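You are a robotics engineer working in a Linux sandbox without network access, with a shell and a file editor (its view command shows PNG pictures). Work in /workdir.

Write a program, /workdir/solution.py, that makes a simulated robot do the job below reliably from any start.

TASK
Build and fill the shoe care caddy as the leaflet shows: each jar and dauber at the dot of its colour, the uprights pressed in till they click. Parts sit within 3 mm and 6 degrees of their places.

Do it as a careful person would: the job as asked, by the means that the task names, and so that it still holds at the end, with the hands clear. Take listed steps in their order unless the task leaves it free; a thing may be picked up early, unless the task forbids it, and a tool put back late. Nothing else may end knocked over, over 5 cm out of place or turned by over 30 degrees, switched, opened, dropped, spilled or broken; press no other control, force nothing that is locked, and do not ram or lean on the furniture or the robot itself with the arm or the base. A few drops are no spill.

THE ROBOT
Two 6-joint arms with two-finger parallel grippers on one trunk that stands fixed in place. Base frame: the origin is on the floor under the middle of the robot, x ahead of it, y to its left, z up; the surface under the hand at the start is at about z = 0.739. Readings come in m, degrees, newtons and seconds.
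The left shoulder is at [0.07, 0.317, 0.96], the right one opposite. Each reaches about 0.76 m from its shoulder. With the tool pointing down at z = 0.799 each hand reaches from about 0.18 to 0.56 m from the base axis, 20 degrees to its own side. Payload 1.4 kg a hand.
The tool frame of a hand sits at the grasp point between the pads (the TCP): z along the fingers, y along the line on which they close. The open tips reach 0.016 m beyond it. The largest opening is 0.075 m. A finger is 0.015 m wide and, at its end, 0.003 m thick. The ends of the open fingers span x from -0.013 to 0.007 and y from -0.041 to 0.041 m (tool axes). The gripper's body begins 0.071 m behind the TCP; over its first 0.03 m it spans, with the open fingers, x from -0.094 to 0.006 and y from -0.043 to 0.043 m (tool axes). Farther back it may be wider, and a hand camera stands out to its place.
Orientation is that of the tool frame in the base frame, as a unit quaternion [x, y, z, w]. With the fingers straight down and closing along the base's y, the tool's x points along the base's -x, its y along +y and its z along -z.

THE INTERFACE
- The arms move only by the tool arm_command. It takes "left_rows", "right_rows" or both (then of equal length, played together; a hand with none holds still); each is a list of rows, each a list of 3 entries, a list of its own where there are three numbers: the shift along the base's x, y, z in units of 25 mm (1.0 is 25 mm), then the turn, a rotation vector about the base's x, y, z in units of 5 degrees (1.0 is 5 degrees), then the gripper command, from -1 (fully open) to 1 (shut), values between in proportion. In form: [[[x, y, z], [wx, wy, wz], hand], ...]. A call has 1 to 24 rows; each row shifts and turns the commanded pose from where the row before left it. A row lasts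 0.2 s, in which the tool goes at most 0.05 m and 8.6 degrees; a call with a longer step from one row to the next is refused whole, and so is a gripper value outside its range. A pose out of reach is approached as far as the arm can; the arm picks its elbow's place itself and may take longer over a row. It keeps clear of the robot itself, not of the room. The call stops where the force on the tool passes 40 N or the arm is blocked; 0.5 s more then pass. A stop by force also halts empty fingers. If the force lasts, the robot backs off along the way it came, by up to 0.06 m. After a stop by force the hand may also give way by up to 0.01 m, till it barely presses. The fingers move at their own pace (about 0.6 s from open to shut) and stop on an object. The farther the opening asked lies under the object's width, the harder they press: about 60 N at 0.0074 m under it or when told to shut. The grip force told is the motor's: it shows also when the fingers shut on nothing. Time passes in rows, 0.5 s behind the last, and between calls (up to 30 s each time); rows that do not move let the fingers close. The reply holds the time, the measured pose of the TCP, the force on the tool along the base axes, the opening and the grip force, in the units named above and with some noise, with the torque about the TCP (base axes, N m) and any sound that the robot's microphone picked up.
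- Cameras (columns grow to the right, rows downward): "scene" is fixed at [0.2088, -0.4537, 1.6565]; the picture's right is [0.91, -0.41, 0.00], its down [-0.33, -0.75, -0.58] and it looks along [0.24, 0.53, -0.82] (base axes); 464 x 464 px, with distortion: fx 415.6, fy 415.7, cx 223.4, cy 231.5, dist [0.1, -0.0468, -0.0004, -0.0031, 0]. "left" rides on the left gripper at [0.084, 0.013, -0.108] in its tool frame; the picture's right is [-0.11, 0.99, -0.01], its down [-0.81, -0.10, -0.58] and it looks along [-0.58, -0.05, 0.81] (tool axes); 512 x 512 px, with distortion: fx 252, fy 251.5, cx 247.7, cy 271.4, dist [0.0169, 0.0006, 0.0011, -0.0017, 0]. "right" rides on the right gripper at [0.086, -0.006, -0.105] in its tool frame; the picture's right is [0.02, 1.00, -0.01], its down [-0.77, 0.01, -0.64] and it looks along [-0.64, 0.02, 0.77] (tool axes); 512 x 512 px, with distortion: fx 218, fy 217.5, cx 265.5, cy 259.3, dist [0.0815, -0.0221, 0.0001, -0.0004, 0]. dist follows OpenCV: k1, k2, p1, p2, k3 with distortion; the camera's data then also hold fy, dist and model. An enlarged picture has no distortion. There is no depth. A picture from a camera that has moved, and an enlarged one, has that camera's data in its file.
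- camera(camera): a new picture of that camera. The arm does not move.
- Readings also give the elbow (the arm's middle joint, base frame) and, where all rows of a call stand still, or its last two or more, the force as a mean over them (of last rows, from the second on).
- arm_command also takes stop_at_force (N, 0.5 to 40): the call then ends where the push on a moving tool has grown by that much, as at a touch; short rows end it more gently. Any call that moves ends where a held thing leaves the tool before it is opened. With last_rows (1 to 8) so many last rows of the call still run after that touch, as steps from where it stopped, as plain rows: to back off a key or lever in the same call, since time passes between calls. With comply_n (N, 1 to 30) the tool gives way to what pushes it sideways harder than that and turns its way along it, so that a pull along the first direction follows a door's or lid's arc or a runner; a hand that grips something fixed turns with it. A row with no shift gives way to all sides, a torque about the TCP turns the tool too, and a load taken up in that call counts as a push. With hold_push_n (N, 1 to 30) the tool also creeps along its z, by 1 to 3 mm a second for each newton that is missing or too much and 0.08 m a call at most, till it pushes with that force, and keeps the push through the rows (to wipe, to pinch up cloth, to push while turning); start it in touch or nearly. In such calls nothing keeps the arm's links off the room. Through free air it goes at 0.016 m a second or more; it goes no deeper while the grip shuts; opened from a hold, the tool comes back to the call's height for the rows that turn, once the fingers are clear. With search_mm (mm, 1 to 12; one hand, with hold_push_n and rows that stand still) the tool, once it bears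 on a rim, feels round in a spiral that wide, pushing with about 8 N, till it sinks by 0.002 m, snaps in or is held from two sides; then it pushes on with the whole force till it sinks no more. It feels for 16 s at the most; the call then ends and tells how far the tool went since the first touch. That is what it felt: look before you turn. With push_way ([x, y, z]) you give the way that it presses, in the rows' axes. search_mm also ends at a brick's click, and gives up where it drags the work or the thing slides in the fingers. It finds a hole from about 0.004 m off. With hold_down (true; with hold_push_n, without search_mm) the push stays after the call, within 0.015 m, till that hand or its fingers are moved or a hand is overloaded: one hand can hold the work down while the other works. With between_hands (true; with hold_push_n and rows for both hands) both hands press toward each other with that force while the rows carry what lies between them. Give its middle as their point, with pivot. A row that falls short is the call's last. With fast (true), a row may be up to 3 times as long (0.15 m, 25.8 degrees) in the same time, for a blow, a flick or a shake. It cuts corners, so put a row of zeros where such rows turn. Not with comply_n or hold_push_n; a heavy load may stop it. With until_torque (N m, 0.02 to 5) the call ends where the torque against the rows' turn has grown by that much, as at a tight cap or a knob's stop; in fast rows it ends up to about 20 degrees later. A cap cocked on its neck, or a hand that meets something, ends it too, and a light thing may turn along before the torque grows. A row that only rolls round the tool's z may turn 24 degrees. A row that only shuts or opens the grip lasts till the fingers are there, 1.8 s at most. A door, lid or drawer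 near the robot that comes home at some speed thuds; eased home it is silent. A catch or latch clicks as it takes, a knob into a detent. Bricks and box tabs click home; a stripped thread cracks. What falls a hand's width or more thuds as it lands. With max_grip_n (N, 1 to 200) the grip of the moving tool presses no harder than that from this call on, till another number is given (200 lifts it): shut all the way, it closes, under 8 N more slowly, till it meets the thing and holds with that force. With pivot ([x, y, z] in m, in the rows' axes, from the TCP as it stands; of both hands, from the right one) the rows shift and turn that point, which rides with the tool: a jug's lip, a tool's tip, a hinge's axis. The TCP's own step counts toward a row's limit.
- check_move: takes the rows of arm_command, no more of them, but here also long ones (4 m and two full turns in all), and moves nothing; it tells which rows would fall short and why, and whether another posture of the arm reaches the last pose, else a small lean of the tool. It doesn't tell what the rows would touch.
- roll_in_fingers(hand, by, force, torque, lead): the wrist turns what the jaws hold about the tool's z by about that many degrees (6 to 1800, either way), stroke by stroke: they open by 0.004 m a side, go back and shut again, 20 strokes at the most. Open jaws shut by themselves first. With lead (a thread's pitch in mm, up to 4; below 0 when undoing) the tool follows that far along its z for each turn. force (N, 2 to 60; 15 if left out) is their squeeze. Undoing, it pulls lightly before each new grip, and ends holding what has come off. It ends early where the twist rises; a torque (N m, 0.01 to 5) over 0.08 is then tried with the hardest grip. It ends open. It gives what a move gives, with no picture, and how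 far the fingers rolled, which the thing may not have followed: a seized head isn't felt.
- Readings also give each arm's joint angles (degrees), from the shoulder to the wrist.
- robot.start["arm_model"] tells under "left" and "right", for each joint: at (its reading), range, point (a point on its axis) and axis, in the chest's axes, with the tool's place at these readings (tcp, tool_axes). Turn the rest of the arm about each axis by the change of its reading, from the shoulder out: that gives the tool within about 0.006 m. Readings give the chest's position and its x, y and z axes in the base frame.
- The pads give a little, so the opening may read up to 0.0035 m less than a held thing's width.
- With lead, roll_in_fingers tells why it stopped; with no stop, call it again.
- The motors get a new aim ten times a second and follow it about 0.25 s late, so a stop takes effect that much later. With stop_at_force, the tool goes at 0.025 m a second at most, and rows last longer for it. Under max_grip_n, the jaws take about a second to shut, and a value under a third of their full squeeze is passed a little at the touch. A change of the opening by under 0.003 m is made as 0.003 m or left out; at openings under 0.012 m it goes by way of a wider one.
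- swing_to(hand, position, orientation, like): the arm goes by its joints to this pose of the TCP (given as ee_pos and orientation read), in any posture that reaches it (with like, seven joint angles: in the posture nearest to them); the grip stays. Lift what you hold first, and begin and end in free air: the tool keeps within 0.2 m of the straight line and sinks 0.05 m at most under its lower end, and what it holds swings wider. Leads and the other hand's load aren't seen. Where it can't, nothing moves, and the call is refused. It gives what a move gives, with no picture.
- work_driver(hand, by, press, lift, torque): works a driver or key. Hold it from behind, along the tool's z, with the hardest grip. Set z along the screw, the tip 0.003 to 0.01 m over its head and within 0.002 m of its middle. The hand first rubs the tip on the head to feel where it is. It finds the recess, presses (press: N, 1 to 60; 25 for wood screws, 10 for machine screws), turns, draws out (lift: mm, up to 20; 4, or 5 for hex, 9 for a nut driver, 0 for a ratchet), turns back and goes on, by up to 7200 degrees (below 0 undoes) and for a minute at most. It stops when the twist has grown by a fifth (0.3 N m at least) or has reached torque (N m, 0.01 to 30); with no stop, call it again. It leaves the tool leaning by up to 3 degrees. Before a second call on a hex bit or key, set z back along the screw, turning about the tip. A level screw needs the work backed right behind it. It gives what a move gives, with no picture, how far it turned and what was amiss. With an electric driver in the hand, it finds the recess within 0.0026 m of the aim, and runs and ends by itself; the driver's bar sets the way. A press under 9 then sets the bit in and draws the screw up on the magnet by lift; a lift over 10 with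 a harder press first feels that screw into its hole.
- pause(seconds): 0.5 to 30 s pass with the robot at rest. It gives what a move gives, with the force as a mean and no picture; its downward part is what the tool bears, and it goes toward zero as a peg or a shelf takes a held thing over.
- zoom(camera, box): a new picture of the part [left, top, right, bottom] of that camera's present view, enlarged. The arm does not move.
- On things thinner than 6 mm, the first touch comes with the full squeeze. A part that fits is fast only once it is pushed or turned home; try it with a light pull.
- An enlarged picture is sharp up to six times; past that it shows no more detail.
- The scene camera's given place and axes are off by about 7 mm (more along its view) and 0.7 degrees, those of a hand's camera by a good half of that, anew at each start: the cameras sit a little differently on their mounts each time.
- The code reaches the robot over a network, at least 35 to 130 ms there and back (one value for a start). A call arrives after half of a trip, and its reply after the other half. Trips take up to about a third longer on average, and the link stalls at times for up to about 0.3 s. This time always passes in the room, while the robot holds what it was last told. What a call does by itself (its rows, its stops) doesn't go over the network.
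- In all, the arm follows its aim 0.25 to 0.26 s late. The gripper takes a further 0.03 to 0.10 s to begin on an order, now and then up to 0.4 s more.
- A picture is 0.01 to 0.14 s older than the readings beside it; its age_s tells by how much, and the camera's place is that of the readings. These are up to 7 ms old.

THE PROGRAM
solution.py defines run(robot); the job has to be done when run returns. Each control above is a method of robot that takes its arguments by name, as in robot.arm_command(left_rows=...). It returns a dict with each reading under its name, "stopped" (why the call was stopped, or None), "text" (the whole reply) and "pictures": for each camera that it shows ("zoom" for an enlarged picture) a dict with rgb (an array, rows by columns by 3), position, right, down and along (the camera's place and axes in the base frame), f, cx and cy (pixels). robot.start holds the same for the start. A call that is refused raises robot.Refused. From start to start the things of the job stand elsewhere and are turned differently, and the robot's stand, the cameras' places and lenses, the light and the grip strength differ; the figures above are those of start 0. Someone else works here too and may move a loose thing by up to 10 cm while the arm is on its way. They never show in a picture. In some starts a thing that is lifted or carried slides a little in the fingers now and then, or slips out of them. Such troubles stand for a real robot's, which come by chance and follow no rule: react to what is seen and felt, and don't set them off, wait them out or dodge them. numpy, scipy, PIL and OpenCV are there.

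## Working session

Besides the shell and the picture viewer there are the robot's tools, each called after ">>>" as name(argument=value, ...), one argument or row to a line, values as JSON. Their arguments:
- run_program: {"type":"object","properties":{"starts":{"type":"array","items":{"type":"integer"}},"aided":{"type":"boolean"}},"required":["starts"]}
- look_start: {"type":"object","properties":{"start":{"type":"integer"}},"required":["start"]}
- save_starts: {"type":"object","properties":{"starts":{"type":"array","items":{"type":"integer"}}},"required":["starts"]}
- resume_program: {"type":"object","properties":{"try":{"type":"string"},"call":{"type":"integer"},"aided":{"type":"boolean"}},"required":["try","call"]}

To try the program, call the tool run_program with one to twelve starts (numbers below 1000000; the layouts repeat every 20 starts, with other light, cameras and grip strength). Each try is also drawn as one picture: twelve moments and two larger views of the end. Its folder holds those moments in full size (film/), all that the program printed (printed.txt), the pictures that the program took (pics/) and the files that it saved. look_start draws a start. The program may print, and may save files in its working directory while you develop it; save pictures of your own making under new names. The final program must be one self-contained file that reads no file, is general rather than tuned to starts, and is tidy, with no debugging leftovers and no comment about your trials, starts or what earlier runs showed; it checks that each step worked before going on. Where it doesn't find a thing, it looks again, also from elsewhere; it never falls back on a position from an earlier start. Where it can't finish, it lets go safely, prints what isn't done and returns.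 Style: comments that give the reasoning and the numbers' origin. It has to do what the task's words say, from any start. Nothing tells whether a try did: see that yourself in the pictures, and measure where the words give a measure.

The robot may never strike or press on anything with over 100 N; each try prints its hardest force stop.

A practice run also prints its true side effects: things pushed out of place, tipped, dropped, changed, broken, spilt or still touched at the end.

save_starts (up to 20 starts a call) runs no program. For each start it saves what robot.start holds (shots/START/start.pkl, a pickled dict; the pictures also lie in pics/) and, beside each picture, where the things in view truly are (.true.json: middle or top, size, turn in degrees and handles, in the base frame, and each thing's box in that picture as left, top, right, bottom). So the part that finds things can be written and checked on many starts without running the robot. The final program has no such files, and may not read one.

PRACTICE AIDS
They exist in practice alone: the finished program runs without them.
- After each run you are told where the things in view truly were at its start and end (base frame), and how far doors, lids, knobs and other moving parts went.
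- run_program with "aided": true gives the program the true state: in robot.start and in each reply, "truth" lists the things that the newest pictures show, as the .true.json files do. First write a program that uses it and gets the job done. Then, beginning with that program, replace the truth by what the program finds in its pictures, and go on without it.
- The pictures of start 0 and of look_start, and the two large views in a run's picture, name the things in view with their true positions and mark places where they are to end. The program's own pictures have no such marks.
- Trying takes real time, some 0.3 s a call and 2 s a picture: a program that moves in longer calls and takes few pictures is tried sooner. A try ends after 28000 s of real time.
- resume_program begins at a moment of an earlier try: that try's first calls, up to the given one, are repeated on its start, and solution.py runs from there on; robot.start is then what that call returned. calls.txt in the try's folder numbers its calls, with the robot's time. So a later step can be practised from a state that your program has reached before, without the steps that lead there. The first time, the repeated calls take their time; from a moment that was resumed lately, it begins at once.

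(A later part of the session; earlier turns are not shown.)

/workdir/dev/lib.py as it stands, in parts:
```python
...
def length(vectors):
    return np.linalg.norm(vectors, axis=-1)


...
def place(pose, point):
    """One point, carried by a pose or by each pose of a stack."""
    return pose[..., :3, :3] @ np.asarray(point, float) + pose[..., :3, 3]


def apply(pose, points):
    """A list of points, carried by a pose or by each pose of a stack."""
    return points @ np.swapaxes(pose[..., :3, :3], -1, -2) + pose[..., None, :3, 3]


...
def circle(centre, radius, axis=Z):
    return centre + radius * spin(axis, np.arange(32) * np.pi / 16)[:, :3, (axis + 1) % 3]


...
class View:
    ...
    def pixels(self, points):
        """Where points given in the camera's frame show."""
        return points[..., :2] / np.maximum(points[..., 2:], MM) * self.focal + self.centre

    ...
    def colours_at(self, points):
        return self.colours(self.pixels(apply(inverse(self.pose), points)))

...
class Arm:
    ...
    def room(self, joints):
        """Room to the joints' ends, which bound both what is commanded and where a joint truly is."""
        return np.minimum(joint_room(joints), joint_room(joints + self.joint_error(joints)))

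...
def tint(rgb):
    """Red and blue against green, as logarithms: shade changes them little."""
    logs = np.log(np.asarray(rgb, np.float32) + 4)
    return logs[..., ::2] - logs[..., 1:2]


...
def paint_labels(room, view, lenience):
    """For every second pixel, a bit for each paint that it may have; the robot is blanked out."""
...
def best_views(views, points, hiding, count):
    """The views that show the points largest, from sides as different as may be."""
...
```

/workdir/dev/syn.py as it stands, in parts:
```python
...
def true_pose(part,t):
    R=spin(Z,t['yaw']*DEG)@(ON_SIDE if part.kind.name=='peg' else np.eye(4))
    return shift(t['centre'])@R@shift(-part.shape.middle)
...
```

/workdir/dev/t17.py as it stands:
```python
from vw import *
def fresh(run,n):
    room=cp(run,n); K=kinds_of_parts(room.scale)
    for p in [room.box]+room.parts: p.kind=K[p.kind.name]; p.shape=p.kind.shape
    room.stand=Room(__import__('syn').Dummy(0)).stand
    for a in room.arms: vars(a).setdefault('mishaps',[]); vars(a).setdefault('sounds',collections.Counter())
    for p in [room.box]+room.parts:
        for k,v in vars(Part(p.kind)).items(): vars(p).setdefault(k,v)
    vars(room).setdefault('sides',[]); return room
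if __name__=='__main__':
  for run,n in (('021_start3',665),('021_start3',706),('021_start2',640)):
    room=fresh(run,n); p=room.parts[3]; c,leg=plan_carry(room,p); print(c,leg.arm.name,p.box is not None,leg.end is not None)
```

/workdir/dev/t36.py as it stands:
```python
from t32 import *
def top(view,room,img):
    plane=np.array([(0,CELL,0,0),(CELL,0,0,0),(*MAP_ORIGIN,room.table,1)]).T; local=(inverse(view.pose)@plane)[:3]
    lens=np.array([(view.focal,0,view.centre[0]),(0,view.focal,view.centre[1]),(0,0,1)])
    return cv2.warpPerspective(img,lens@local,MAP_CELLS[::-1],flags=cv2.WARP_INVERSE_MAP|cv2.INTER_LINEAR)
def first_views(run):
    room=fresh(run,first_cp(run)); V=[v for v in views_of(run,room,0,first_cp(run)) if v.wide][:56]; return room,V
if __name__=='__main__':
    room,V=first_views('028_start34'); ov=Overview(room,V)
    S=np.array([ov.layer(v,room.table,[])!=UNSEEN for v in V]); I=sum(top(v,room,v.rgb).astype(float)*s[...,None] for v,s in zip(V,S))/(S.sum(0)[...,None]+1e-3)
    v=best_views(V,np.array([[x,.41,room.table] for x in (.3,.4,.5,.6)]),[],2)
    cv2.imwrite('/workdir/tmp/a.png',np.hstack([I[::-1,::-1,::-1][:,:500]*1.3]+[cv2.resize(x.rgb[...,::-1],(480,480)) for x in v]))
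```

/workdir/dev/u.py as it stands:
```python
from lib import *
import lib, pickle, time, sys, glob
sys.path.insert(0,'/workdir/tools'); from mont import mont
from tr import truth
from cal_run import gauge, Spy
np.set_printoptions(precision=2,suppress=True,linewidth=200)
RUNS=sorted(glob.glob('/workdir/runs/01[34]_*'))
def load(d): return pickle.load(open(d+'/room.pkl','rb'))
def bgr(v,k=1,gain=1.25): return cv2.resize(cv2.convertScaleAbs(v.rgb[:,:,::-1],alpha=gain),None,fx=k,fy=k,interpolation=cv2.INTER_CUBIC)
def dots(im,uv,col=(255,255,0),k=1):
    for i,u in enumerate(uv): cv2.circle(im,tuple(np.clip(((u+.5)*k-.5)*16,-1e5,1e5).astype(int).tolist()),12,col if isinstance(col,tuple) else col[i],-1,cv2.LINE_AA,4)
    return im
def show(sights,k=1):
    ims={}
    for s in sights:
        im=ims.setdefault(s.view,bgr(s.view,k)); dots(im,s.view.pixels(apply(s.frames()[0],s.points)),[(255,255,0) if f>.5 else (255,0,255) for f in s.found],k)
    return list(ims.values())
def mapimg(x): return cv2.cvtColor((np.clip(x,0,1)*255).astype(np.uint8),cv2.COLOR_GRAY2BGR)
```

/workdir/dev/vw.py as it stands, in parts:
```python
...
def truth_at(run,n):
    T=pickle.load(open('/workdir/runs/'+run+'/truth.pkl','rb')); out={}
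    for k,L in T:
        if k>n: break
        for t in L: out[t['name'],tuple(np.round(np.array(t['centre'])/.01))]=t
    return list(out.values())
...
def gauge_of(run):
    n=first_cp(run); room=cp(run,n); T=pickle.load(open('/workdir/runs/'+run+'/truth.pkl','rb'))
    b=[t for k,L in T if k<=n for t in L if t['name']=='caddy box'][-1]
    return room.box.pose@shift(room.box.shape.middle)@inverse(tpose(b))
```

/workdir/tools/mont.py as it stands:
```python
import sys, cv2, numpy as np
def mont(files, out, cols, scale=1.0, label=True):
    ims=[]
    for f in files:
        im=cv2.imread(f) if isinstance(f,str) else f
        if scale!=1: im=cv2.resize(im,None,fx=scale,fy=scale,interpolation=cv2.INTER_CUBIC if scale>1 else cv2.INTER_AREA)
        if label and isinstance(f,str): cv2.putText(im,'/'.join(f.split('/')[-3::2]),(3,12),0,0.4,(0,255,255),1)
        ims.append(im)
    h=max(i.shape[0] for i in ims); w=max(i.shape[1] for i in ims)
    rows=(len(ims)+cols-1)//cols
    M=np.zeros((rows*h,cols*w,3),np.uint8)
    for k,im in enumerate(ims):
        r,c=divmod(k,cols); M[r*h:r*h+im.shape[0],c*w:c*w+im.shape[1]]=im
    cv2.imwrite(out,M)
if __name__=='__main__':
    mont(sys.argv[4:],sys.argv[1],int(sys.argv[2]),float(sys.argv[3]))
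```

```bash
cd /workdir; cat dev/t15.py dev/vw.py dev/drv.py; ls runs | tail -30
```

```text
"""offline test of the search on recorded wide views; a truth oracle stands for the close look"""
from t17 import *
from syn import true_pose
def test(run):
    room=fresh(run,first_cp(run)); calls=[l.split() for l in open('/workdir/runs/'+run+'/calls.txt')]
    V=[v for v in views_of(run,room,0,first_cp(run)) if v.wide][:56]; G=gauge_of(run); T=truth_at(run,V[-1].call)
    room.box.pose=G@true_pose(room.box,[t for t in T if t['name']=='caddy box'][0]); room.bare[:]=False; room.racks[:]=0
    for p in room.parts: p.pose=None; p.racked=True
    out=[]; fr=lib.fit_resting; gs=Overview.guesses; log=[]
    def err(part,pose): return min([length(place(pose,part.shape.middle)-place(G,t['centre'])) for t in T if t['name'].endswith(part.kind.name) and (part.colour or '') in t['name']],default=9)
    def fr2(room,part,*a):
        e,p=fr(room,part,*a); log.append((e,err(part,p)<.012)); return e,p
    def gs2(s,part,*a):
        g=gs(s,part,*a); C.extend(x for x,_ in g); return g
    def lc(room,part,*a):
        ok=err(part,part.pose)<.012; log[:]=[max(log[i:i+6]) for i in range(len(log)-6*len(C),len(log),6)] if part.name=='upright' else log; out.append((part.name[:2]+part.kind.name[:2])*(len(log)>0)+('' if ok else 'X'))
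        if log and part is not room.box:
            z=list(zip(C,log[-len(C):])); f=lambda good:'%d+%d'%max([(100*c,100*e) for c,(e,o) in z if o==good],key=sum,default=(0,0))
            out[-1]+=f(True)+'/'+f(False)
        log.clear(); C.clear(); return ok
    C=[]; lib.fit_resting=fr2; lib.look_closely=lc; Overview.guesses=gs2
    t=time.time(); take_stock(room,V); print(run,*out,'%.0fs'%(time.time()-t)); lib.fit_resting=fr; Overview.guesses=gs
    return room,V
if __name__=='__main__':
    for d in sorted(x for a in sys.argv[1:] for x in glob.glob('/workdir/runs/'+a+'*')): test(d[14:])
"""views_of(run, room, a, b): the views of calls a..b, rebuilt from pics and moves"""
from mv import *
import json
def views_of(run,room,a,b):
    d='/workdir/runs/'+run; calls=[l.split() for l in open(d+'/calls.txt')]
    zs=[int(c[0]) for c in calls if c[0].isdigit() and c[-1]=='zoom']
    fs=sorted(glob.glob(d+'/pics/*_zoom.png'),key=lambda f:int(f.split('/')[-1].split('_')[0]))
    M=pickle.load(open(d+'/moves.pkl','rb')); out=[]
    for n,f in zip(zs,fs):
        if not a<=n<=b: continue
        p=json.load(open(f[:-3]+'json')); p['rgb']=cv2.imread(f)[:,:,::-1].copy()
        for arm in room.arms:
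            m=[m for m in M if m[0]<=n and m[1]==arm.name][-1]; arm.joints=m[5]; arm.width=m[8]; arm.stated_tool=arm.stated(m[4]); arm.aim=arm.stated(m[3])
        arm=min(room.arms,key=lambda arm:length((arm.stated_tool@arm.stated_mount)[:3,3]-p['position']))
        v=View(p,arm); v.call=n; out.append(v)
    import collections
    C=collections.Counter((v.focal,*v.centre) for v in out)
    for v in out: v.wide=C[(v.focal,*v.centre)]>2 and v.focal>300
    return out
def truth_at(run,n):
    T=pickle.load(open('/workdir/runs/'+run+'/truth.pkl','rb')); out={}
    for k,L in T:
        if k>n: break
        for t in L: out[t['name'],tuple(np.round(np.array(t['centre'])/.01))]=t
    return list(out.values())
def first_cp(run): return min(int(f.split('cp')[-1][:-4]) for f in glob.glob(f'/workdir/runs/{run}/cp*.pkl'))
def tpose(t): return shift(t['centre'])@spin(Z,t['yaw']*DEG)
def gauge_of(run):
    n=first_cp(run); room=cp(run,n); T=pickle.load(open('/workdir/runs/'+run+'/truth.pkl','rb'))
    b=[t for k,L in T if k<=n for t in L if t['name']=='caddy box'][-1]
    return room.box.pose@shift(room.box.shape.middle)@inverse(tpose(b))
"""development driver: logging, checkpoints, overlays, score from the truth"""
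import lib, pickle, time, traceback, os, re, sys, gzip
from lib import *
sys.path.insert(0,'/workdir/tools'); from mont import mont
np.set_printoptions(precision=2,suppress=True,linewidth=200)
CFG=eval(open('/workdir/dev/cfg.txt').read())
class Spy:
    def __init__(s,robot,n=0): s.robot=robot; s.start=robot.start; s.Refused=robot.Refused; s.n=n; s.last=None
    def call(s,n,k):
        r=getattr(s.robot,n)(**k); s.n+=1; s.last=r
        if r.get('truth'): TRUTH.append((s.n,r['truth']))
        extra=[l for l in r['text'].split('\n') if 'hear' in l or 'sound' in l]
        if r.get('stopped') or extra: print('!!',s.n,r.get('stopped') or '',*extra)
        return r
    def __getattr__(s,n):
        if n.startswith('__'): raise AttributeError(n)
        return lambda **k: s.call(n,k)
    def __getstate__(s): return dict(n=s.n)
def overlay(sights,name):
    from u import show
    mont(show(sights),name,2)
def wrap(owner,name,after):
    f=getattr(owner,name)
    def g(*a,**k):
        try: return f(*a,**k)
        finally: after(*a)
    setattr(owner,name,g)
def hook():
    def looked(f,*a):
        if not hasattr(f,'seat'): return
        t=twist(inverse(f.seat)@f.arm.tool@f.part.in_hand)/spread(1,1)
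        print('  %d'%SPY[0].n,'off %.1f %.1f %.1f rot %.1f %.1f %.1f'%tuple(t),'push %.0f %.0f %.0f'%tuple(f.push()*1000),'m',*['%d'%(100*s.found.mean()) if len(s.found) else '-' for s in LAST[::-1]])
    wrap(lib.Fitting,'look',looked)
    wrap(lib.Watch,'add',lambda w,*a: overlay(LAST,'w%04d.jpg'%SPY[0].n))
    def fitted(s,*a): LAST[:]=s
    wrap(lib,'fit',fitted)
    wrap(lib,'fit_resting',lambda room,part,views,*a: len(views)<4 and overlay(LAST,'r%04d.jpg'%SPY[0].n))
    wrap(lib.Arm,'play',lambda a,aims: MOVES.append((SPY[0].n,a.name,len(aims),solve_joints(shift(a.shoulder),a.aim),solve_joints(shift(a.shoulder),a.stated_tool),a.joints,SPY[0].last.get(a.name+'_wrist_force'),a.held and a.held.name,a.width)))
SKIP=[];LAST=[];MOVES=[];TRUTH=[];SPY=[]
def save(room,tag):
    n=SPY[0].n; print('CHECKPOINT',n,tag,'cpu %.0f'%time.process_time()); pickle.dump(room,gzip.open('cp%d.pkl'%n,'wb',1))
def resume():
    room=pickle.load(gzip.open('/workdir/runs/%s/cp%d.pkl'%CFG['resume'],'rb')); K=kinds_of_parts(room.scale)
    for a in room.arms: a.robot=SPY[0]
    for p in [room.box]+room.parts:
        p.kind=K[p.kind.name]; p.shape=p.kind.shape
    return room
def induce():
    rng=np.random.default_rng(int(abs(SPY[0].start['pictures']['left']['f'])*1000)); send=lib.Arm.send; up=lib.pick_up; left={}; seen=collections.Counter()
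    def pick(room,part,leg):
        seen[part]+=1; left.clear(); up(room,part,leg)
        if seen[part]==1 and rng.random()<CFG['drop']: left[part]=int(rng.integers(*CFG.get('when',(3,40))))
    def snd(a,rows):
        if a.held in left and a.opening==0:
            k=left[a.held]; left[a.held]-=len(rows)
            if k<len(rows):
                print('DROP',a.held.name,SPY[0].n); left.clear(); z=[[0,0,0],[0,0,0]]; o=max(1-2*(a.width+.02)/.075,-1)
                send(a,(rows[:k]+[r[:2]+[o] for r in rows[k:k+2]]+[z+[o]])[-24:]); send(a,[[[0,0,.8],[0,0,0],o]]); a.aim=a.stated_tool; send(a,[z+[1]]); return 'the held thing left the tool'
        return send(a,rows)
    lib.pick_up=pick; lib.Arm.send=snd; ff=lib.find_part; saved=set()
    def fallen(room,ov,part,rests):
        n=SPY[0].n; new=part.lost_at is not None and part.lost_at.tobytes() not in saved
        if new: saved.add(part.lost_at.tobytes()); pickle.dump((room,ov,part),gzip.open('ff%d.pkl'%n,'wb',1))
        ok=ff(room,ov,part,rests)
        if part.lost_at is not None: print('FALLEN',n,*([int(part.askew),*(part.middle*1000).astype(int)] if ok else ['NO']))
        return ok
    lib.find_part=fallen; rec=lib.recover
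    def recover(room,failures):
        if failures>CFG.get('patience',3): 
            p=next(p for p in room.parts if not p.done); print('GIVE UP',p.name); p.done=True; SKIP.append(p); room.catches.holding+=p.name=='upright'
            if len(SKIP)>CFG.get('skips',1): raise KeyError('patience')
        try: rec(room,failures)
        finally:
            for p in SKIP: p.done=True
    lib.recover=recover
def run(robot):
    hook(); out=sys.stdout; sys.stdout=open('log.txt','w',buffering=1); SPY[:]=[Spy(robot,CFG['resume'][1] if CFG.get('resume') else 0)]
    try:
        step=lib.advance_part
        lib.advance_part=lambda room,part: (save(room,part.name),step(room,part))
        if CFG.get('resume'): room=resume(); lib.Room.__init__=lambda s,r: vars(s).update(vars(room)); lib.get_ready=lib.place_box=lambda room: None
        if CFG.get('drop'): induce()
        ss=lib.is_still_seated; lib.is_still_seated=lambda r,p: p in SKIP or ss(r,p)
        if CFG.get('only'):
            b=lib.build
            def build(room):
                for p in room.parts: p.done=not any(k in p.name for k in CFG['only'])
                SKIP[:]=skip=[p for p in room.parts if p.done]; CFG['skips']=len(skip)+2
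                room.catches.holding=sum(p.name=='upright' for p in skip)
                b(room)
                if CFG.get('exp'): __import__(CFG['exp']).experiment(room,SPY[0])
            lib.build=build
        lib.run(SPY[0])
    except Exception: print('CRASH',repr(sys.exception()),[(f.name,f.lineno) for f in traceback.extract_tb(sys.exception().__traceback__) if f.name!='g'])
    for c in ('scene','left','right'): SPY[0].camera(camera=c)
    sys.stdout=out; pickle.dump(MOVES,open('moves.pkl','wb')); pickle.dump(TRUTH,open('truth.pkl','wb'))
030_start32
030_start34
031_start32
031_start34
032_start21
032_start23
032_start24
032_start27
032_start30
032_start39
033_start40
033_start41
033_start42
033_start43
033_start44
033_start45
033_start46
033_start47
033_start48
033_start49
034_start44
035_start60
035_start61
036_start60
036_start61
037_start61
038_start61
039_start61
040_start62
040_start65
```

```bash
cd /workdir; head -60 runs/040_start62/log.txt | cut -c1-150; cd dev; python t15.py 040_start62 033_start43 033_start42
```

```text
CLOSE upright 0.9 [-1. -0. -0.]
CLOSE upright 0.91 [-1. -0.  0.]
CLOSE bar 0.95 [-1. -0. -0.]
CLOSE brush 0.86 [-1.  0. -0.]
CLOSE black jar 0.92 [-0.  0. -0.]
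CLOSE brown jar 0.35 [-10.   2.   0.]
CLOSE brown jar 0.36 [-3. -2. -0.]
CLOSE brown jar 0.4 [21. -6.  0.]
CLOSE red jar 0.91 [ 0.  0. -0.]
CLOSE black dauber 0.91 [-1. -1. -0.]
CLOSE brown dauber 0.88 [-1. -0. -0.]
CLOSE red dauber 0.94 [-0.  0. -0.]
CLOSE long divider 0.94 [-0.  1. -0.]
CLOSE short divider 0.43 [-1.  1. -0.]
CLOSE short divider 0.64 [ 3.  4. -5.]
CLOSE short divider 0.67 [-4. -1. -0.]
CLOSE short divider 0.57 [-0.  0. -2.]
CLOSE short divider 0.48 [ 1. -1. -0.]
CLOSE short divider 0.41 [-18.   5.   1.]
CLOSE peg 0.98 [-1.  1. -0.]
CLOSE peg 0.97 [-1.  1.  1.]
CLOSE brown jar 0.31 [-6. -0.  4.]
CLOSE brown jar 0.32 [-2. -2.  0.]
CLOSE brown jar 0.46 [15. -5. -0.]
CLOSE short divider 0.93 [-0.  0.  0.]
CLOSE short divider 0.59 [ 0. -2.  1.]
CLOSE short divider 0.64 [ -8. -14.  -0.]
CLOSE short divider 0.84 [ 1. -5.  0.]
CLOSE brown jar 0.46 [ 3. -0. -0.]
CLOSE brown jar 0.45 [ 4. 10. -0.]
CLOSE brown jar 0.48 [-8. -3.  0.]
CLOSE brown jar 0.9 [ 1. -0. -0.]
BOX 514 8.0 [5.3 5.4]
CHECKPOINT 303 black dauber cpu 236
PLAN 0.9 left False
LAST LOOK 0.97 [-2.6 -0.1  0.1 -0.2  0.5  0. ]
GRASP 24.1 25.7
DROP black dauber 317
!! 318  heard: thud, thud
Trouble: the left arm was stopped: the held thing left the tool.
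CLOSE short divider 0 [0. 0. 0.]
CLOSE black dauber 0.94 [-0. -1. -0.] 0.94 0.5 0.53 0.94
FALLEN 356 0 454 303 742
CLOSE short divider 0.86 [ 0. -2. -0.] 0.86 0.73 0.74 0.81
FALLEN 361 1 350 -249 751
CHECKPOINT 366 black dauber cpu 299
PLAN 4.3 left False
LAST LOOK 0.87 [-0.5 -0.8  1.7 -0.6 -2.6 -0.2]
!! 378 stopped in row 3 (left hand): the force on the tool passed its limit at 40 N (the readings are from after the stop); the commanded pose is now 
Trouble: the left arm was stopped: stopped in row 3 (left hand): the force on the tool passed its limit at 40 N (the readings are from after the stop)
CHECKPOINT 419 black dauber cpu 312
PLAN inf left False
HANDOVER 4.4 [2.4 7.6]
LAST LOOK 0.99 [ 0.3 -2.   1.1  0.   0.2 -0.2]
GRASP 8.8 10.3
!! 431 stopped in row 6 (left hand): the held thing left the tool; the commanded pose is now the measured one
Trouble: the left arm was stopped: stopped in row 6 (left hand): the held thing left the tool; the commanded pose is now the measured one.
CLOSE black dauber 0.94 [ 1. -1.  3.] 0.94 0.46 0.47 0.94
FALLEN 477 0 434 285 742
CHECKPOINT 482 black dauber cpu 347
033_start42 upup56+86/17+48 upup48+87/34+35 baba85+93/76+52 brbr63+87/46+48 blja87+85/32+28 brja86+86/51+32 reja87+90/32+32 blda59+86/21+32 brda43+84/30+41 reda68+92/0+0 lolo68+87/53+47 shsh82+92/55+64 shsh80+93/52+67 pepe76+91/29+48 pepe74+89/29+47 35s
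033_start43 upup48+88/34+19 upup33+88/34+19 baba66+92/59+57 brbr53+86/41+47 blja76+86/35+39 brja79+83/25+43 reja83+85/36+47 blda49+83/15+40 brda61+86/18+73 reda49+85/0+0 lolo58+87/47+50 shsh77+91/56+67 shsh74+86/56+67 pepe60+64/57+55 pepe34+90/56+61 64s
040_start62 upup51+86/29+40 upup42+87/38+41 baba83+93/72+51 brbr64+88/46+50 blja86+88/38+54 brjaX0+0/18+48 X X reja86+90/32+50 blda58+87/26+46 brda52+83/16+43 reda66+93/0+0 lolo58+90/47+50 shsh46+87/45+60 shshX47+63/45+69  pepe65+93/63+50 pepe67+89/61+51 brjaX0+0/36+42 X X brjaX0+0/50+47 X X 83s
```

```bash
cd /workdir; cat src/30_vision.py; cat tools/P; cat dev/t17.py | head -40
```

```text
# ------------------------------------------------------------------------------------------------
# Pictures, and the fit of shapes to the edges in them.
# ------------------------------------------------------------------------------------------------
CAMERA_SPREAD = spread(1.2, 0.25)       # of a hand camera's pose once the arm is calibrated


class View:
    """An enlarged picture from a hand's camera; enlarged pictures are free of distortion."""

    def __init__(self, picture, arm):
        self.rgb = cv2.GaussianBlur(np.asarray(picture["rgb"], np.uint8), (0, 0), 0.8)
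        self.size = len(self.rgb)
        self.focal = picture["f"]
        self.centre = np.array([picture["cx"], picture["cy"]])
        self.stated_pose = stated_camera(picture)
        self.arm = arm
        self.postures = [(each, each.joints, each.width) for each in (arm, arm.other)]
        self.labels = {}
        self.relocate()

    def relocate(self):
        """Works out, by the present calibration, where the camera and both arms were."""
        self.pose = self.arm.true_camera(self.postures[0][1], self.stated_pose)
        self.balls = np.vstack([arm.balls(joints, width) for arm, joints, width in self.postures])

    def pixels(self, points):
        """Where points given in the camera's frame show."""
        return points[..., :2] / np.maximum(points[..., 2:], MM) * self.focal + self.centre

    def frames(self, pixels):
        return ((pixels > 4) & (pixels < self.size - 5)).all(-1)

    def colours(self, pixels):
        where = np.asarray(pixels, np.float32).reshape(len(pixels), -1, 2)
        found = cv2.remap(self.rgb, where, None, cv2.INTER_LINEAR, borderMode=cv2.BORDER_REPLICATE)
        return found.reshape(pixels.shape[:-1] + (3,)).astype(np.float32)

    def colours_at(self, points):
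        return self.colours(self.pixels(apply(inverse(self.pose), points)))

    def on_level(self, pixels, height):
        """Where the rays through these pixels meet a level plane."""
        rays = np.c_[(pixels - self.centre) / self.focal, np.ones(len(pixels))] @ self.pose[:3, :3].T
        return self.pose[:3, 3] + rays * (height - self.pose[Z, 3]) / np.minimum(rays[:, 2:], -0.05)

    def shows(self, points, things=()):
        """Which points of the room are in the picture and behind neither an arm nor a thing."""
        shown = self.frames(self.pixels(apply(inverse(self.pose), points)))
        shown[shown] = in_sight(self.pose[:3, 3], points[shown], self.balls, things)
        return shown

    def edges_across(self, pixels, normals, reach):
        """The four strongest edges within reach of each pixel along its normal: offset, weight."""
        steps = np.arange(-reach - 2, reach + 3)
        line = pixels[:, None] + steps[:, None] * normals[:, None]
        aside = (normals[:, ::-1] * (-1.5, 1.5))[:, None]
        profile = sum(self.colours(line + side * aside) for side in (-1, 0, 1)) / 3
        slope = length(profile[:, 2:] - profile[:, :-2])
        before, here, after = slope[:, :-2], slope[:, 1:-1], slope[:, 2:]
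        contrast = here * ((here > before) & (here >= after)) / (length(profile[:, 2:-2]) + 40)
        offsets = steps[2:-2] + (before - after) / np.minimum(2 * (before + after) - 4 * here, -1e-6)
        best = np.argsort(-contrast, axis=1)[:, :4]
        # Grain and noise stay near 2 % contrast; an edge between two faces has 10 % or more.
        weights = np.clip((np.take_along_axis(contrast, best, 1) - 0.02) / 0.08, 0, 1)
        return np.take_along_axis(offsets, best, 1), weights


def slopes_of(rgb):
    """Contrast across the columns and across the rows, in per cent; the filter gives 48 for a step of 1."""
    logs = np.log(rgb + np.float32(8))
    return np.array([cv2.Sobel(logs, -1, *order, ksize=5) for order in ((1, 0), (0, 1))]) * 100 / 48


def edges_of(slopes):
    """Which pixels lie on an edge with 4 % contrast, and 8 % somewhere along it, and their normals."""
    edges = cv2.Canny(*(50 * slopes).astype(np.int16), 50 * 4, 50 * 8, L2gradient=True) > 0
    slopes = slopes[:, edges]
    strongest = np.hypot(*slopes).argmax(1)
    return edges, unit(slopes[:, np.arange(len(strongest)), strongest].T)


def stated_camera(picture):
    pose = shift(picture["position"])
    axes = np.array([picture["right"], picture["down"], picture["along"]]).T
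    pose[:3, :3] = Rotation.from_matrix(axes).as_matrix()
    return pose


def in_sight(eye, points, balls, things=()):
    """Which points have a free line to the eye. 3 mm on each ball close the gaps between them."""
    rays, centres = unit(points - eye), balls[:, :3] - eye
    along = rays @ centres.T
    passes = length(centres) ** 2 - along ** 2 > (balls[:, 3] + 3 * MM) ** 2
    # The balls of the camera's own housing and stalk lie at the eye, out of its view.
    aside = (along < 0) | (along > length(points - eye)[:, None]) | (length(centres) < 0.05)
    free = (passes | aside).all(1)
    for thing in things:
        centre = thing.middle - eye
        near = free & (length(np.cross(rays, centre)) < thing.shape.radius)
        if near.any():
            local = inverse(thing.pose)
            free[near] = ~thing.shape.crossed(place(local, eye), apply(local, points[near]),
                                              0.7 * MM).any(1)
    return free


class Link:
    """An uncertain pose. Its spread is given in the frame of the pivot, which it turns about."""

    def __init__(self, pose, sigma, pivot=None):
        self.pivot = pose if pivot is None else pivot
        self.rest = inverse(self.pivot) @ pose
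        self.sigma = sigma
        self.change = np.zeros(6)

    @property
    def pose(self):
        return self.pivot @ nudge(self.change) @ self.rest


class Sight:
    """The edges of a shape that a view shows.

    camera is the view's own link and chain leads from the room to the shape, so one fit can join
    both cameras, the box and a part that hangs on one camera's hand.
    """

    def __init__(self, view, shape, camera, chain, hiding=(), floor=None):
        self.view, self.camera, self.chain = view, camera, chain
        to_camera = self.frames()[0]
        index = shape.edges_seen_from(inverse(to_camera)[:3, 3])
        # Keep a point every few pixels, so that far and foreshortened edges count for less.
        ends = [view.pixels(apply(to_camera, shape.points[index] + side * shape.steps[index]))
                for side in (-0.5, 0.5)]
        drawn = np.cumsum(length(ends[1] - ends[0]) * view.frames(ends[0]) * view.frames(ends[1]))
        index = index[np.diff(drawn // max(3.0, drawn.max(initial=0) / 600), prepend=0) > 0]
        shown = view.shows(apply(view.pose @ to_camera, shape.points[index]), hiding)
        if floor is not None:
            shown &= apply(camera.pose @ to_camera, shape.points[index])[:, Z] > floor
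        self.points, self.steps = shape.points[index[shown]], shape.steps[index[shown]]
        self.found = np.zeros(len(self.points))

    def frames(self):
        """The shape's frame and each link's pivot, as the camera has them."""
        frame = inverse(self.camera.pose)
        pivots = [(self.camera, -1, frame @ self.camera.pivot @ shift(self.camera.change[:3]))]
        for link in self.chain:
            pivots.append((link, 1, frame @ link.pivot @ shift(link.change[:3])))
            frame = frame @ link.pose
        return frame, pivots

    def search(self, tolerance):
        """Looks for edges on both sides of where the links now put the shape's."""
        frame = self.frames()[0]
        points = apply(frame, self.points)
        pixels = self.view.pixels(points)
        ahead = self.view.pixels(apply(frame, self.points + 0.1 * self.steps))
        self.normals = unit(ahead - pixels)[:, ::-1] * (1, -1)
        self.per_metre = self.view.focal / max(np.median(points[:, Z]), 0.05)
        self.window = max(tolerance * self.per_metre, 0.7)
        offsets, self.weights = self.view.edges_across(pixels, self.normals,
                                                       int(2.5 * self.window) + 1)
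        self.targets = (pixels * self.normals).sum(1)[:, None] + offsets

    def equations(self, links):
        """Weighted misses of the edge points, and how they change with the links."""
        frame, pivots = self.frames()
        points = apply(frame, self.points)
        misses = self.targets - (self.view.pixels(points) * self.normals).sum(1)[:, None]
        belief = self.weights * np.exp(-0.5 * (misses / self.window) ** 2)
        total = belief.sum(1)
        self.found = np.minimum(1.3 * total / (total + 0.3), 1)
        depth = np.maximum(points[:, 2:], MM)
        inward = -(self.normals * points[:, :2]).sum(1, keepdims=True) / depth
        slope = np.c_[self.normals, inward] * self.view.focal / depth
        rows = np.zeros((len(points), len(links), 6))
        for link, sign, pivot in pivots:
            lever = np.cross(points - pivot[:3, 3], slope)
            rows[:, links.index(link)] += sign * np.c_[slope @ pivot[:3, :3], lever @ pivot[:3, :3]]
        # Neighbouring points share the model's error, so each counts as good to only about 1 mm.
        weight = np.sqrt(self.found / (2 + (MM * self.per_metre) ** 2 + (2 * self.window) ** 2))
        return (rows.reshape(len(points), -1) * weight[:, None],
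                (belief * misses).sum(1) / (total + 1e-9) * weight)


def fit(sights, tolerance, finest=0.3 * MM):
    """Moves the links till the edges match, narrowing the search. Returns the information matrix."""
    links = list(dict.fromkeys(link for s in sights for link in (s.camera, *s.chain)))
    sigma = np.concatenate([link.sigma for link in links])
    sights = [sight for sight in sights if len(sight.points)]
    rounds = int(np.ceil(np.log(tolerance / finest) / np.log(1.7))) + 1
    for window in np.geomspace(tolerance, finest, rounds):
        for sight in sights:
            sight.search(window)
        for _ in range(3):
            information = np.diag(sigma ** -2.0)
            pull = -np.concatenate([link.change for link in links]) / sigma ** 2
            for sight in sights:
                rows, misses = sight.equations(links)
                information += rows.T @ rows
                pull += rows.T @ misses
            for link, step in zip(links, np.linalg.solve(information, pull).reshape(-1, 6)):
                link.change = link.change + step
    return information


def rarity(steps):
    """Any straight strip has a plank's long edges, so the edges of a rarer direction count for more."""
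    ways = np.abs(steps).argmax(1)
    weights = (np.bincount(ways)[ways] + 20.0) ** -0.8
    return weights / weights.sum()


def match(sights):
    """The share of the expected edge points that the last fit found; a few points prove nothing."""
    found = np.concatenate([sight.found for sight in sights])
    return found @ rarity(np.vstack([sight.steps for sight in sights])) * min(len(found) / 30, 1)


def best_of(tries, link, links, fit_once, enough=0.95):
    """Repeats a fit with one link started at random. Keeps the best one and returns its match.

    A thin part's two edges look alike, so a single fit may settle on the wrong one.
    """
    start, results = [each.change for each in links], []
    while len(results) < tries and not any(quality > enough for quality, _ in results):
        for each, change in zip(links, start):
            each.change = change
        if results:
            link.change = link.change + RANDOM.normal(size=6) * link.sigma
        results.append((fit_once(), [each.change for each in links]))
    quality, best = max(results, key=lambda result: result[0])
    for each, change in zip(links, best):
        each.change = change
    return quality
#!/usr/bin/env python3
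"""P run scale cols n...: montage of the pictures (or wN / rN overlays, or fN film frames) of these calls"""
import sys,glob,cv2
sys.path.insert(0,'/workdir/tools'); from mont import mont
d=glob.glob('/workdir/runs/'+sys.argv[1])[0]; calls=[l.split() for l in open(d+'/calls.txt')]
pics=[int(c[0]) for c in calls if c[0].isdigit() and c[-1] in('zoom','camera')]
ims=[]
for a in sys.argv[4:]:
    if a[0] in 'wr': f=min(glob.glob(d+'/%s[0-9]*.jpg'%a[0]),key=lambda f:abs(int(f[-8:-4])-int(a[1:])))
    elif a[0]=='f': f=sorted(glob.glob(d+'/film/*'))[int(a[1:])]
    else: f=min(glob.glob(d+'/pics/*.png'),key=lambda f:abs(int(f.split('/')[-1].split('_')[0])-int(a)))
    ims.append(cv2.putText(cv2.imread(f),f.split('/')[-1][:5],(4,24),0,.8,(0,255,255),2))
mont(ims,'/workdir/tmp/a.png',int(sys.argv[3]),float(sys.argv[2]))
from vw import *
def fresh(run,n):
    room=cp(run,n); K=kinds_of_parts(room.scale)
    for p in [room.box]+room.parts: p.kind=K[p.kind.name]; p.shape=p.kind.shape
    room.stand=Room(__import__('syn').Dummy(0)).stand
    for a in room.arms: vars(a).setdefault('mishaps',[]); vars(a).setdefault('sounds',collections.Counter())
    for p in [room.box]+room.parts:
        for k,v in vars(Part(p.kind)).items(): vars(p).setdefault(k,v)
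    vars(room).setdefault('sides',[]); return room
if __name__=='__main__':
  for run,n in (('021_start3',665),('021_start3',706),('021_start2',640)):
    room=fresh(run,n); p=room.parts[3]; c,leg=plan_carry(room,p); print(c,leg.arm.name,p.box is not None,leg.end is not None)
```

```bash
cd /workdir; ls runs/040_start62/r0*.jpg | head -60 | xargs -n1 basename | tr '\n' ' '; cat dev/t42.py
```

```text
r0305.jpg r0356.jpg r0369.jpg r0422.jpg r0484.jpg r0539.jpg r0593.jpg r0647.jpg r0662.jpg r0710.jpg r0776.jpg r0868.jpg r0921.jpg r0942.jpg r0996.jpg """colour features of the parts' tops over runs"""
from t36 import *
from syn import true_pose
def feats(room,V,pts):
    F=[]
    for v in best_views(V,pts,[],4):
        rgb=v.rgb[::2,::2]; t,l=tint(rgb)-v.arm.table_tint,rgb.max(-1)+4.; bare=length(t)<.08
        usual=np.percentile(l[bare],60) if bare.mean()>.05 else v.arm.table_light
        c=v.colours_at(pts); F.append(np.c_[tint(c)-v.arm.table_tint,np.log((c.max(-1)+4)/usual)])
    return np.median(np.vstack(F),0)
R={}
for d in sorted(x for a in sys.argv[1:] for x in glob.glob('/workdir/runs/'+a+'*')):
    run=d[14:]; room,V=first_views(run); G=gauge_of(run); T=truth_at(run,V[-1].call)
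    for name,dz,r in (('shine brush',22,8),('handle bar',8,8),('black cream jar',22,8),('brown cream jar',22,8),('red cream jar',22,8),('upright',20,2),('long divider',13,.5),('short divider',13,.5)):
        t=[t for t in T if t['name']==name][0]; R.setdefault(name,[]).append(feats(room,V,circle(place(G,t['centre'])+dz*MM*room.scale*UP,r*MM)))
    if run.endswith('43'): print('43',R['shine brush'][-1],R['black cream jar'][-1])
np.set_printoptions(precision=2)
for k,v in R.items(): v=np.array(v); print(k,v.mean(0),'min',v.min(0),'max',v.max(0))
pickle.dump(R,open('/workdir/tmp/feats.pkl','wb'))
```

```bash
cd /workdir/dev; cat t36.py | head -20; cat > t60.py <<'E'
"""labels of the first views round a place"""
from t36 import *
from mont import mont
run=sys.argv[1]; room,V=first_views(run); G=gauge_of(run); T=truth_at(run,V[-1].call)
t=[t for t in T if t['name']==sys.argv[2]][0]; c=place(G,t['centre'])
ims=[]
COL=np.array([(0,160,0),(220,220,220),(0,0,0),(100,200,255),(40,70,110),(0,90,200),(0,0,255),(255,0,0)],np.uint8)
for v in best_views(V,circle(c,0.08),[],3):
    L=paint_labels(room,v,0.0)
    px=v.pixels(apply(inverse(v.pose),c[None]))[0].astype(int); x,y=np.clip(px-130,0,v.size-260)
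    ims.append(v.rgb[y:y+260,x:x+260,::-1].copy())
    b=PAINTS.index(sys.argv[3]); m=cv2.resize((L>>b&1)*255,(v.size,v.size),interpolation=0)
    ims.append(np.dstack([m]*3)[y:y+260,x:x+260].copy())
mont(ims,'/workdir/tmp/a.png',2,1.5)
E
python t60.py 040_start62 'short divider' wood
```

```text
from t32 import *
def top(view,room,img):
    plane=np.array([(0,CELL,0,0),(CELL,0,0,0),(*MAP_ORIGIN,room.table,1)]).T; local=(inverse(view.pose)@plane)[:3]
    lens=np.array([(view.focal,0,view.centre[0]),(0,view.focal,view.centre[1]),(0,0,1)])
    return cv2.warpPerspective(img,lens@local,MAP_CELLS[::-1],flags=cv2.WARP_INVERSE_MAP|cv2.INTER_LINEAR)
def first_views(run):
    room=fresh(run,first_cp(run)); V=[v for v in views_of(run,room,0,first_cp(run)) if v.wide][:56]; return room,V
if __name__=='__main__':
    room,V=first_views('028_start34'); ov=Overview(room,V)
    S=np.array([ov.layer(v,room.table,[])!=UNSEEN for v in V]); I=sum(top(v,room,v.rgb).astype(float)*s[...,None] for v,s in zip(V,S))/(S.sum(0)[...,None]+1e-3)
    v=best_views(V,np.array([[x,.41,room.table] for x in (.3,.4,.5,.6)]),[],2)
    cv2.imwrite('/workdir/tmp/a.png',np.hstack([I[::-1,::-1,::-1][:,:500]*1.3]+[cv2.resize(x.rgb[...,::-1],(480,480)) for x in v]))
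```

View /workdir/tmp/a.png

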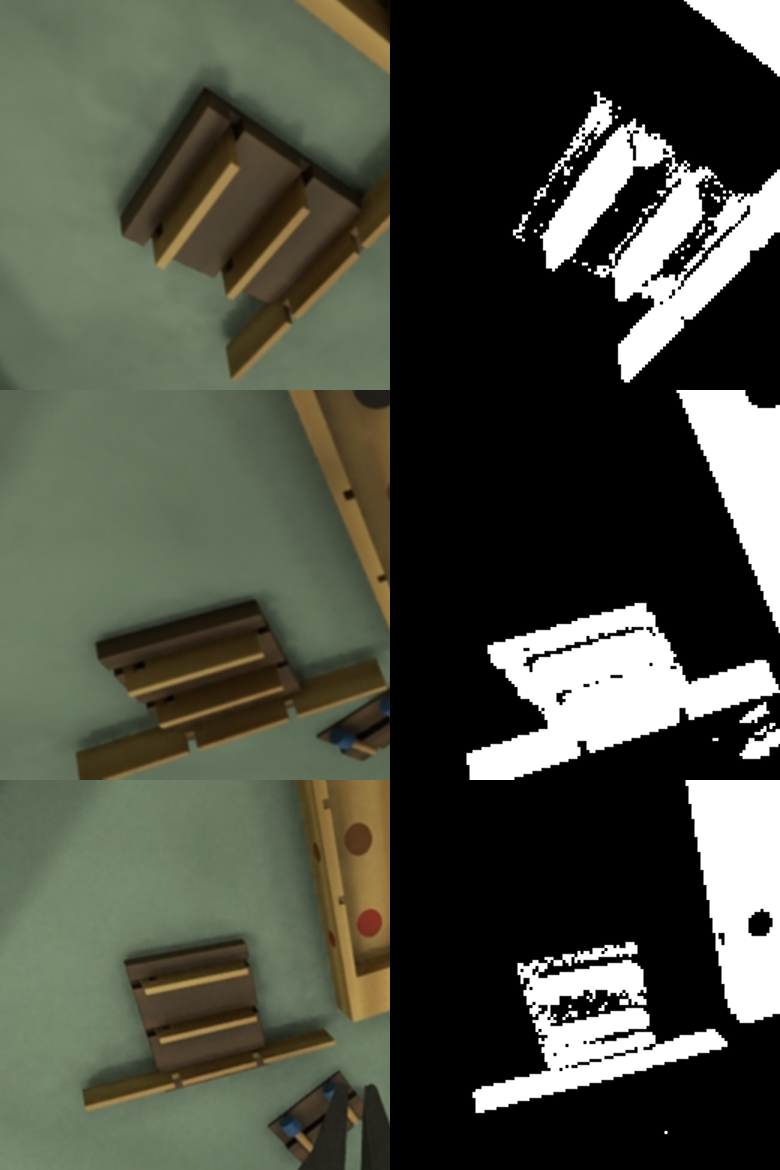

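```bash
cd /workdir/dev; cat > t61.py <<'E'
"""colour features incl. box and rack over runs"""
from t36 import *
from syn import true_pose
def feats(room,V,pts):
    F=[]
    for v in best_views(V,pts,[],5):
        rgb=v.rgb[::2,::2]; t,l=tint(rgb)-v.arm.table_tint,rgb.max(-1)+4.; bare=length(t)<.08
        usual=np.percentile(l[bare],60) if bare.mean()>.05 else v.arm.table_light
        c=v.colours_at(pts); F.append(np.c_[tint(c)-v.arm.table_tint,np.log((c.max(-1)+4)/usual)])
    return np.median(np.vstack(F),0)
R={}; names=[]
for d in sorted(x for a in sys.argv[1:] for x in glob.glob('/workdir/runs/'+a+'*')):
    run=d[14:]
    try: room,V=first_views(run); G=gauge_of(run); T=truth_at(run,V[-1].call)
    except Exception as e: print(run,e); continue
    room.box.pose=G@true_pose(room.box,[t for t in T if t['name']=='caddy box'][0]); names.append(run)
    R.setdefault('box',[]).append(feats(room,V,apply(room.box.pose,np.vstack([circle((x,y,36),5) for x in (-120,120) for y in (-50,40)])*MM*room.scale)))
    S=[t for t in T if t['name']=='short divider'][:2]
    R.setdefault('rack',[]).append(feats(room,V,circle(place(G,np.mean([t['centre'] for t in S],0))-3.7*MM*UP,2*MM)))
    for name,dz,r in (('shine brush',22,8),('handle bar',8,8),('black cream jar',22,8),('brown cream jar',22,8),('red cream jar',22,8),('upright',20,2),('long divider',13,.5),('short divider',13,.5)):
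        t=[t for t in T if t['name']==name][0]; R.setdefault(name,[]).append(feats(room,V,circle(place(G,t['centre'])+dz*MM*room.scale*UP,r*MM)))
np.set_printoptions(precision=2,suppress=True,linewidth=200)
B=np.array(R['box'])
for k,v in R.items():
    v=np.array(v); print('%-16s'%k,v.mean(0),'sd',v.std(0),'less box sd',(v-B).std(0),'half',(v-B/2).std(0),'last',v[-1])
pickle.dump((names,R),open('/workdir/tmp/feats.pkl','wb'))
E
time python t61.py 032 033 035 040_start65 040_start62 2>&1 | tail -14; python - <<'E'
import pickle,numpy as np
np.set_printoptions(precision=2,suppress=True,linewidth=200)
n,R=pickle.load(open('/workdir/tmp/feats.pkl','rb'))
for i,r in enumerate(n): print(r,*[np.array(R[k][i]) for k in ('box','rack','shine brush','brown cream jar','handle bar')])
E
```

```text
box              [ 0.4  -0.26  0.24] sd [0.04 0.07 0.1 ] less box sd [0. 0. 0.] half [0.02 0.04 0.05] last [ 0.4  -0.23  0.25]
rack             [ 0.33  0.01 -0.59] sd [0.04 0.07 0.13] less box sd [0.03 0.06 0.09] half [0.03 0.05 0.1 ] last [ 0.31 -0.01 -0.47]
shine brush      [ 0.4  -0.06 -0.35] sd [0.05 0.07 0.11] less box sd [0.03 0.06 0.05] half [0.04 0.05 0.07] last [ 0.35 -0.09 -0.28]
handle bar       [ 0.42 -0.29  0.24] sd [0.03 0.06 0.12] less box sd [0.02 0.07 0.07] half [0.02 0.05 0.09] last [ 0.39 -0.32  0.34]
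black cream jar  [ 0.16  0.1  -0.98] sd [0.05 0.07 0.14] less box sd [0.03 0.06 0.16] half [0.04 0.05 0.14] last [ 0.14  0.03 -0.92]
brown cream jar  [ 0.59 -0.3  -0.19] sd [0.06 0.07 0.12] less box sd [0.04 0.08 0.09] half [0.05 0.07 0.09] last [ 0.58 -0.3  -0.26]
red cream jar    [1.23 0.1  0.12] sd [0.09 0.12 0.11] less box sd [0.07 0.12 0.07] half [0.08 0.11 0.07] last [1.19 0.11 0.12]
upright          [ 0.42 -0.33 -0.04] sd [0.04 0.08 0.15] less box sd [0.03 0.06 0.1 ] half [0.03 0.06 0.12] last [ 0.4  -0.27  0.1 ]
long divider     [ 0.41 -0.29 -0.11] sd [0.05 0.11 0.23] less box sd [0.05 0.1  0.26] half [0.05 0.1  0.24] last [ 0.36 -0.24  0.05]
short divider    [ 0.35 -0.24  0.05] sd [0.04 0.1  0.23] less box sd [0.03 0.06 0.24] half [0.03 0.07 0.23] last [ 0.31 -0.23  0.13]
032_start21 [ 0.36 -0.32  0.11] [ 0.31  0.04 -0.71] [ 0.38 -0.01 -0.41] [ 0.51 -0.31 -0.23] [ 0.43 -0.25  0.12]
032_start23 [ 0.38 -0.4   0.14] [ 0.38 -0.15 -0.61] [ 0.41 -0.19 -0.43] [ 0.64 -0.47 -0.34] [ 0.44 -0.37  0.04]
032_start24 [ 0.38 -0.2   0.19] [ 0.3   0.03 -0.68] [ 0.39 -0.09 -0.37] [ 0.54 -0.36 -0.09] [ 0.4  -0.33  0.14]
032_start27 [ 0.42 -0.27  0.34] [ 0.37  0.07 -0.32] [ 0.42  0.03 -0.25] [ 0.59 -0.24 -0.1 ] [ 0.43 -0.22  0.37]
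032_start30 [ 0.43 -0.16  0.29] [ 0.37  0.   -0.44] [ 0.41 -0.04 -0.3 ] [ 0.63 -0.29 -0.05] [ 0.44 -0.3   0.4 ]
032_start39 [ 0.34 -0.3   0.1 ] [ 0.33 -0.   -0.85] [ 0.33 -0.1  -0.51] [ 0.45 -0.25 -0.26] [ 0.35 -0.29  0.15]
033_start40 [ 0.38 -0.28  0.28] [ 0.3  -0.   -0.67] [ 0.35 -0.08 -0.3 ] [ 0.52 -0.25 -0.06] [ 0.38 -0.25  0.3 ]
033_start41 [ 0.38 -0.32  0.31] [ 0.31 -0.04 -0.66] [ 0.36 -0.1  -0.32] [ 0.56 -0.24 -0.19] [ 0.42 -0.31  0.26]
033_start42 [ 0.48 -0.17  0.05] [ 0.42  0.13 -0.72] [ 0.53  0.03 -0.64] [ 0.72 -0.33 -0.38] [ 0.5  -0.21  0.06]
033_start43 [ 0.36 -0.36  0.4 ] [ 0.29 -0.02 -0.42] [ 0.36 -0.21 -0.19] [ 0.55 -0.26 -0.22] [ 0.39 -0.38  0.38]
033_start44 [ 0.43 -0.22  0.37] [ 0.33  0.04 -0.58] [ 0.37 -0.04 -0.29] [ 0.61 -0.33 -0.01] [ 0.43 -0.32  0.33]
033_start45 [ 0.48 -0.3   0.09] [ 0.41 -0.04 -0.67] [ 0.48 -0.05 -0.44] [ 0.67 -0.31 -0.47] [ 0.46 -0.23  0.15]
033_start46 [ 0.34 -0.28  0.35] [ 0.33 -0.   -0.38] [ 0.36 -0.06 -0.26] [ 0.58 -0.38 -0.08] [ 0.38 -0.24  0.32]
033_start47 [ 0.44 -0.17  0.32] [ 0.35  0.18 -0.58] [ 0.47  0.   -0.27] [ 0.66 -0.17 -0.05] [ 0.44 -0.2   0.31]
033_start48 [ 0.36 -0.25  0.18] [ 0.27 -0.02 -0.56] [ 0.38 -0.07 -0.45] [ 0.58 -0.37 -0.3 ] [ 0.4  -0.36  0.1 ]
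033_start49 [ 0.37 -0.11  0.23] [ 0.31  0.07 -0.57] [ 0.4   0.02 -0.27] [ 0.61 -0.21 -0.27] [ 0.4  -0.24  0.18]
035_start60 [ 0.46 -0.25  0.28] [ 0.36 -0.04 -0.61] [ 0.49 -0.08 -0.28] [ 0.64 -0.33 -0.04] [ 0.45 -0.28  0.43]
035_start61 [ 0.39 -0.29  0.21] [ 0.32  0.07 -0.73] [ 0.4   0.04 -0.37] [ 0.54 -0.2  -0.23] [ 0.41 -0.25  0.07]
040_start62 [ 0.36 -0.38  0.26] [ 0.3  -0.09 -0.49] [ 0.37 -0.17 -0.43] [ 0.61 -0.36 -0.23] [ 0.4  -0.36  0.28]
040_start65 [ 0.4  -0.23  0.25] [ 0.31 -0.01 -0.47] [ 0.35 -0.09 -0.28] [ 0.58 -0.3  -0.26] [ 0.39 -0.32  0.34]
real	0m31.714s
user	0m30.775s
sys	0m1.442s
```

```bash
cd /workdir/dev; python t60.py 040_start62 'brown cream jar' brown
```

```text
(no output)
```

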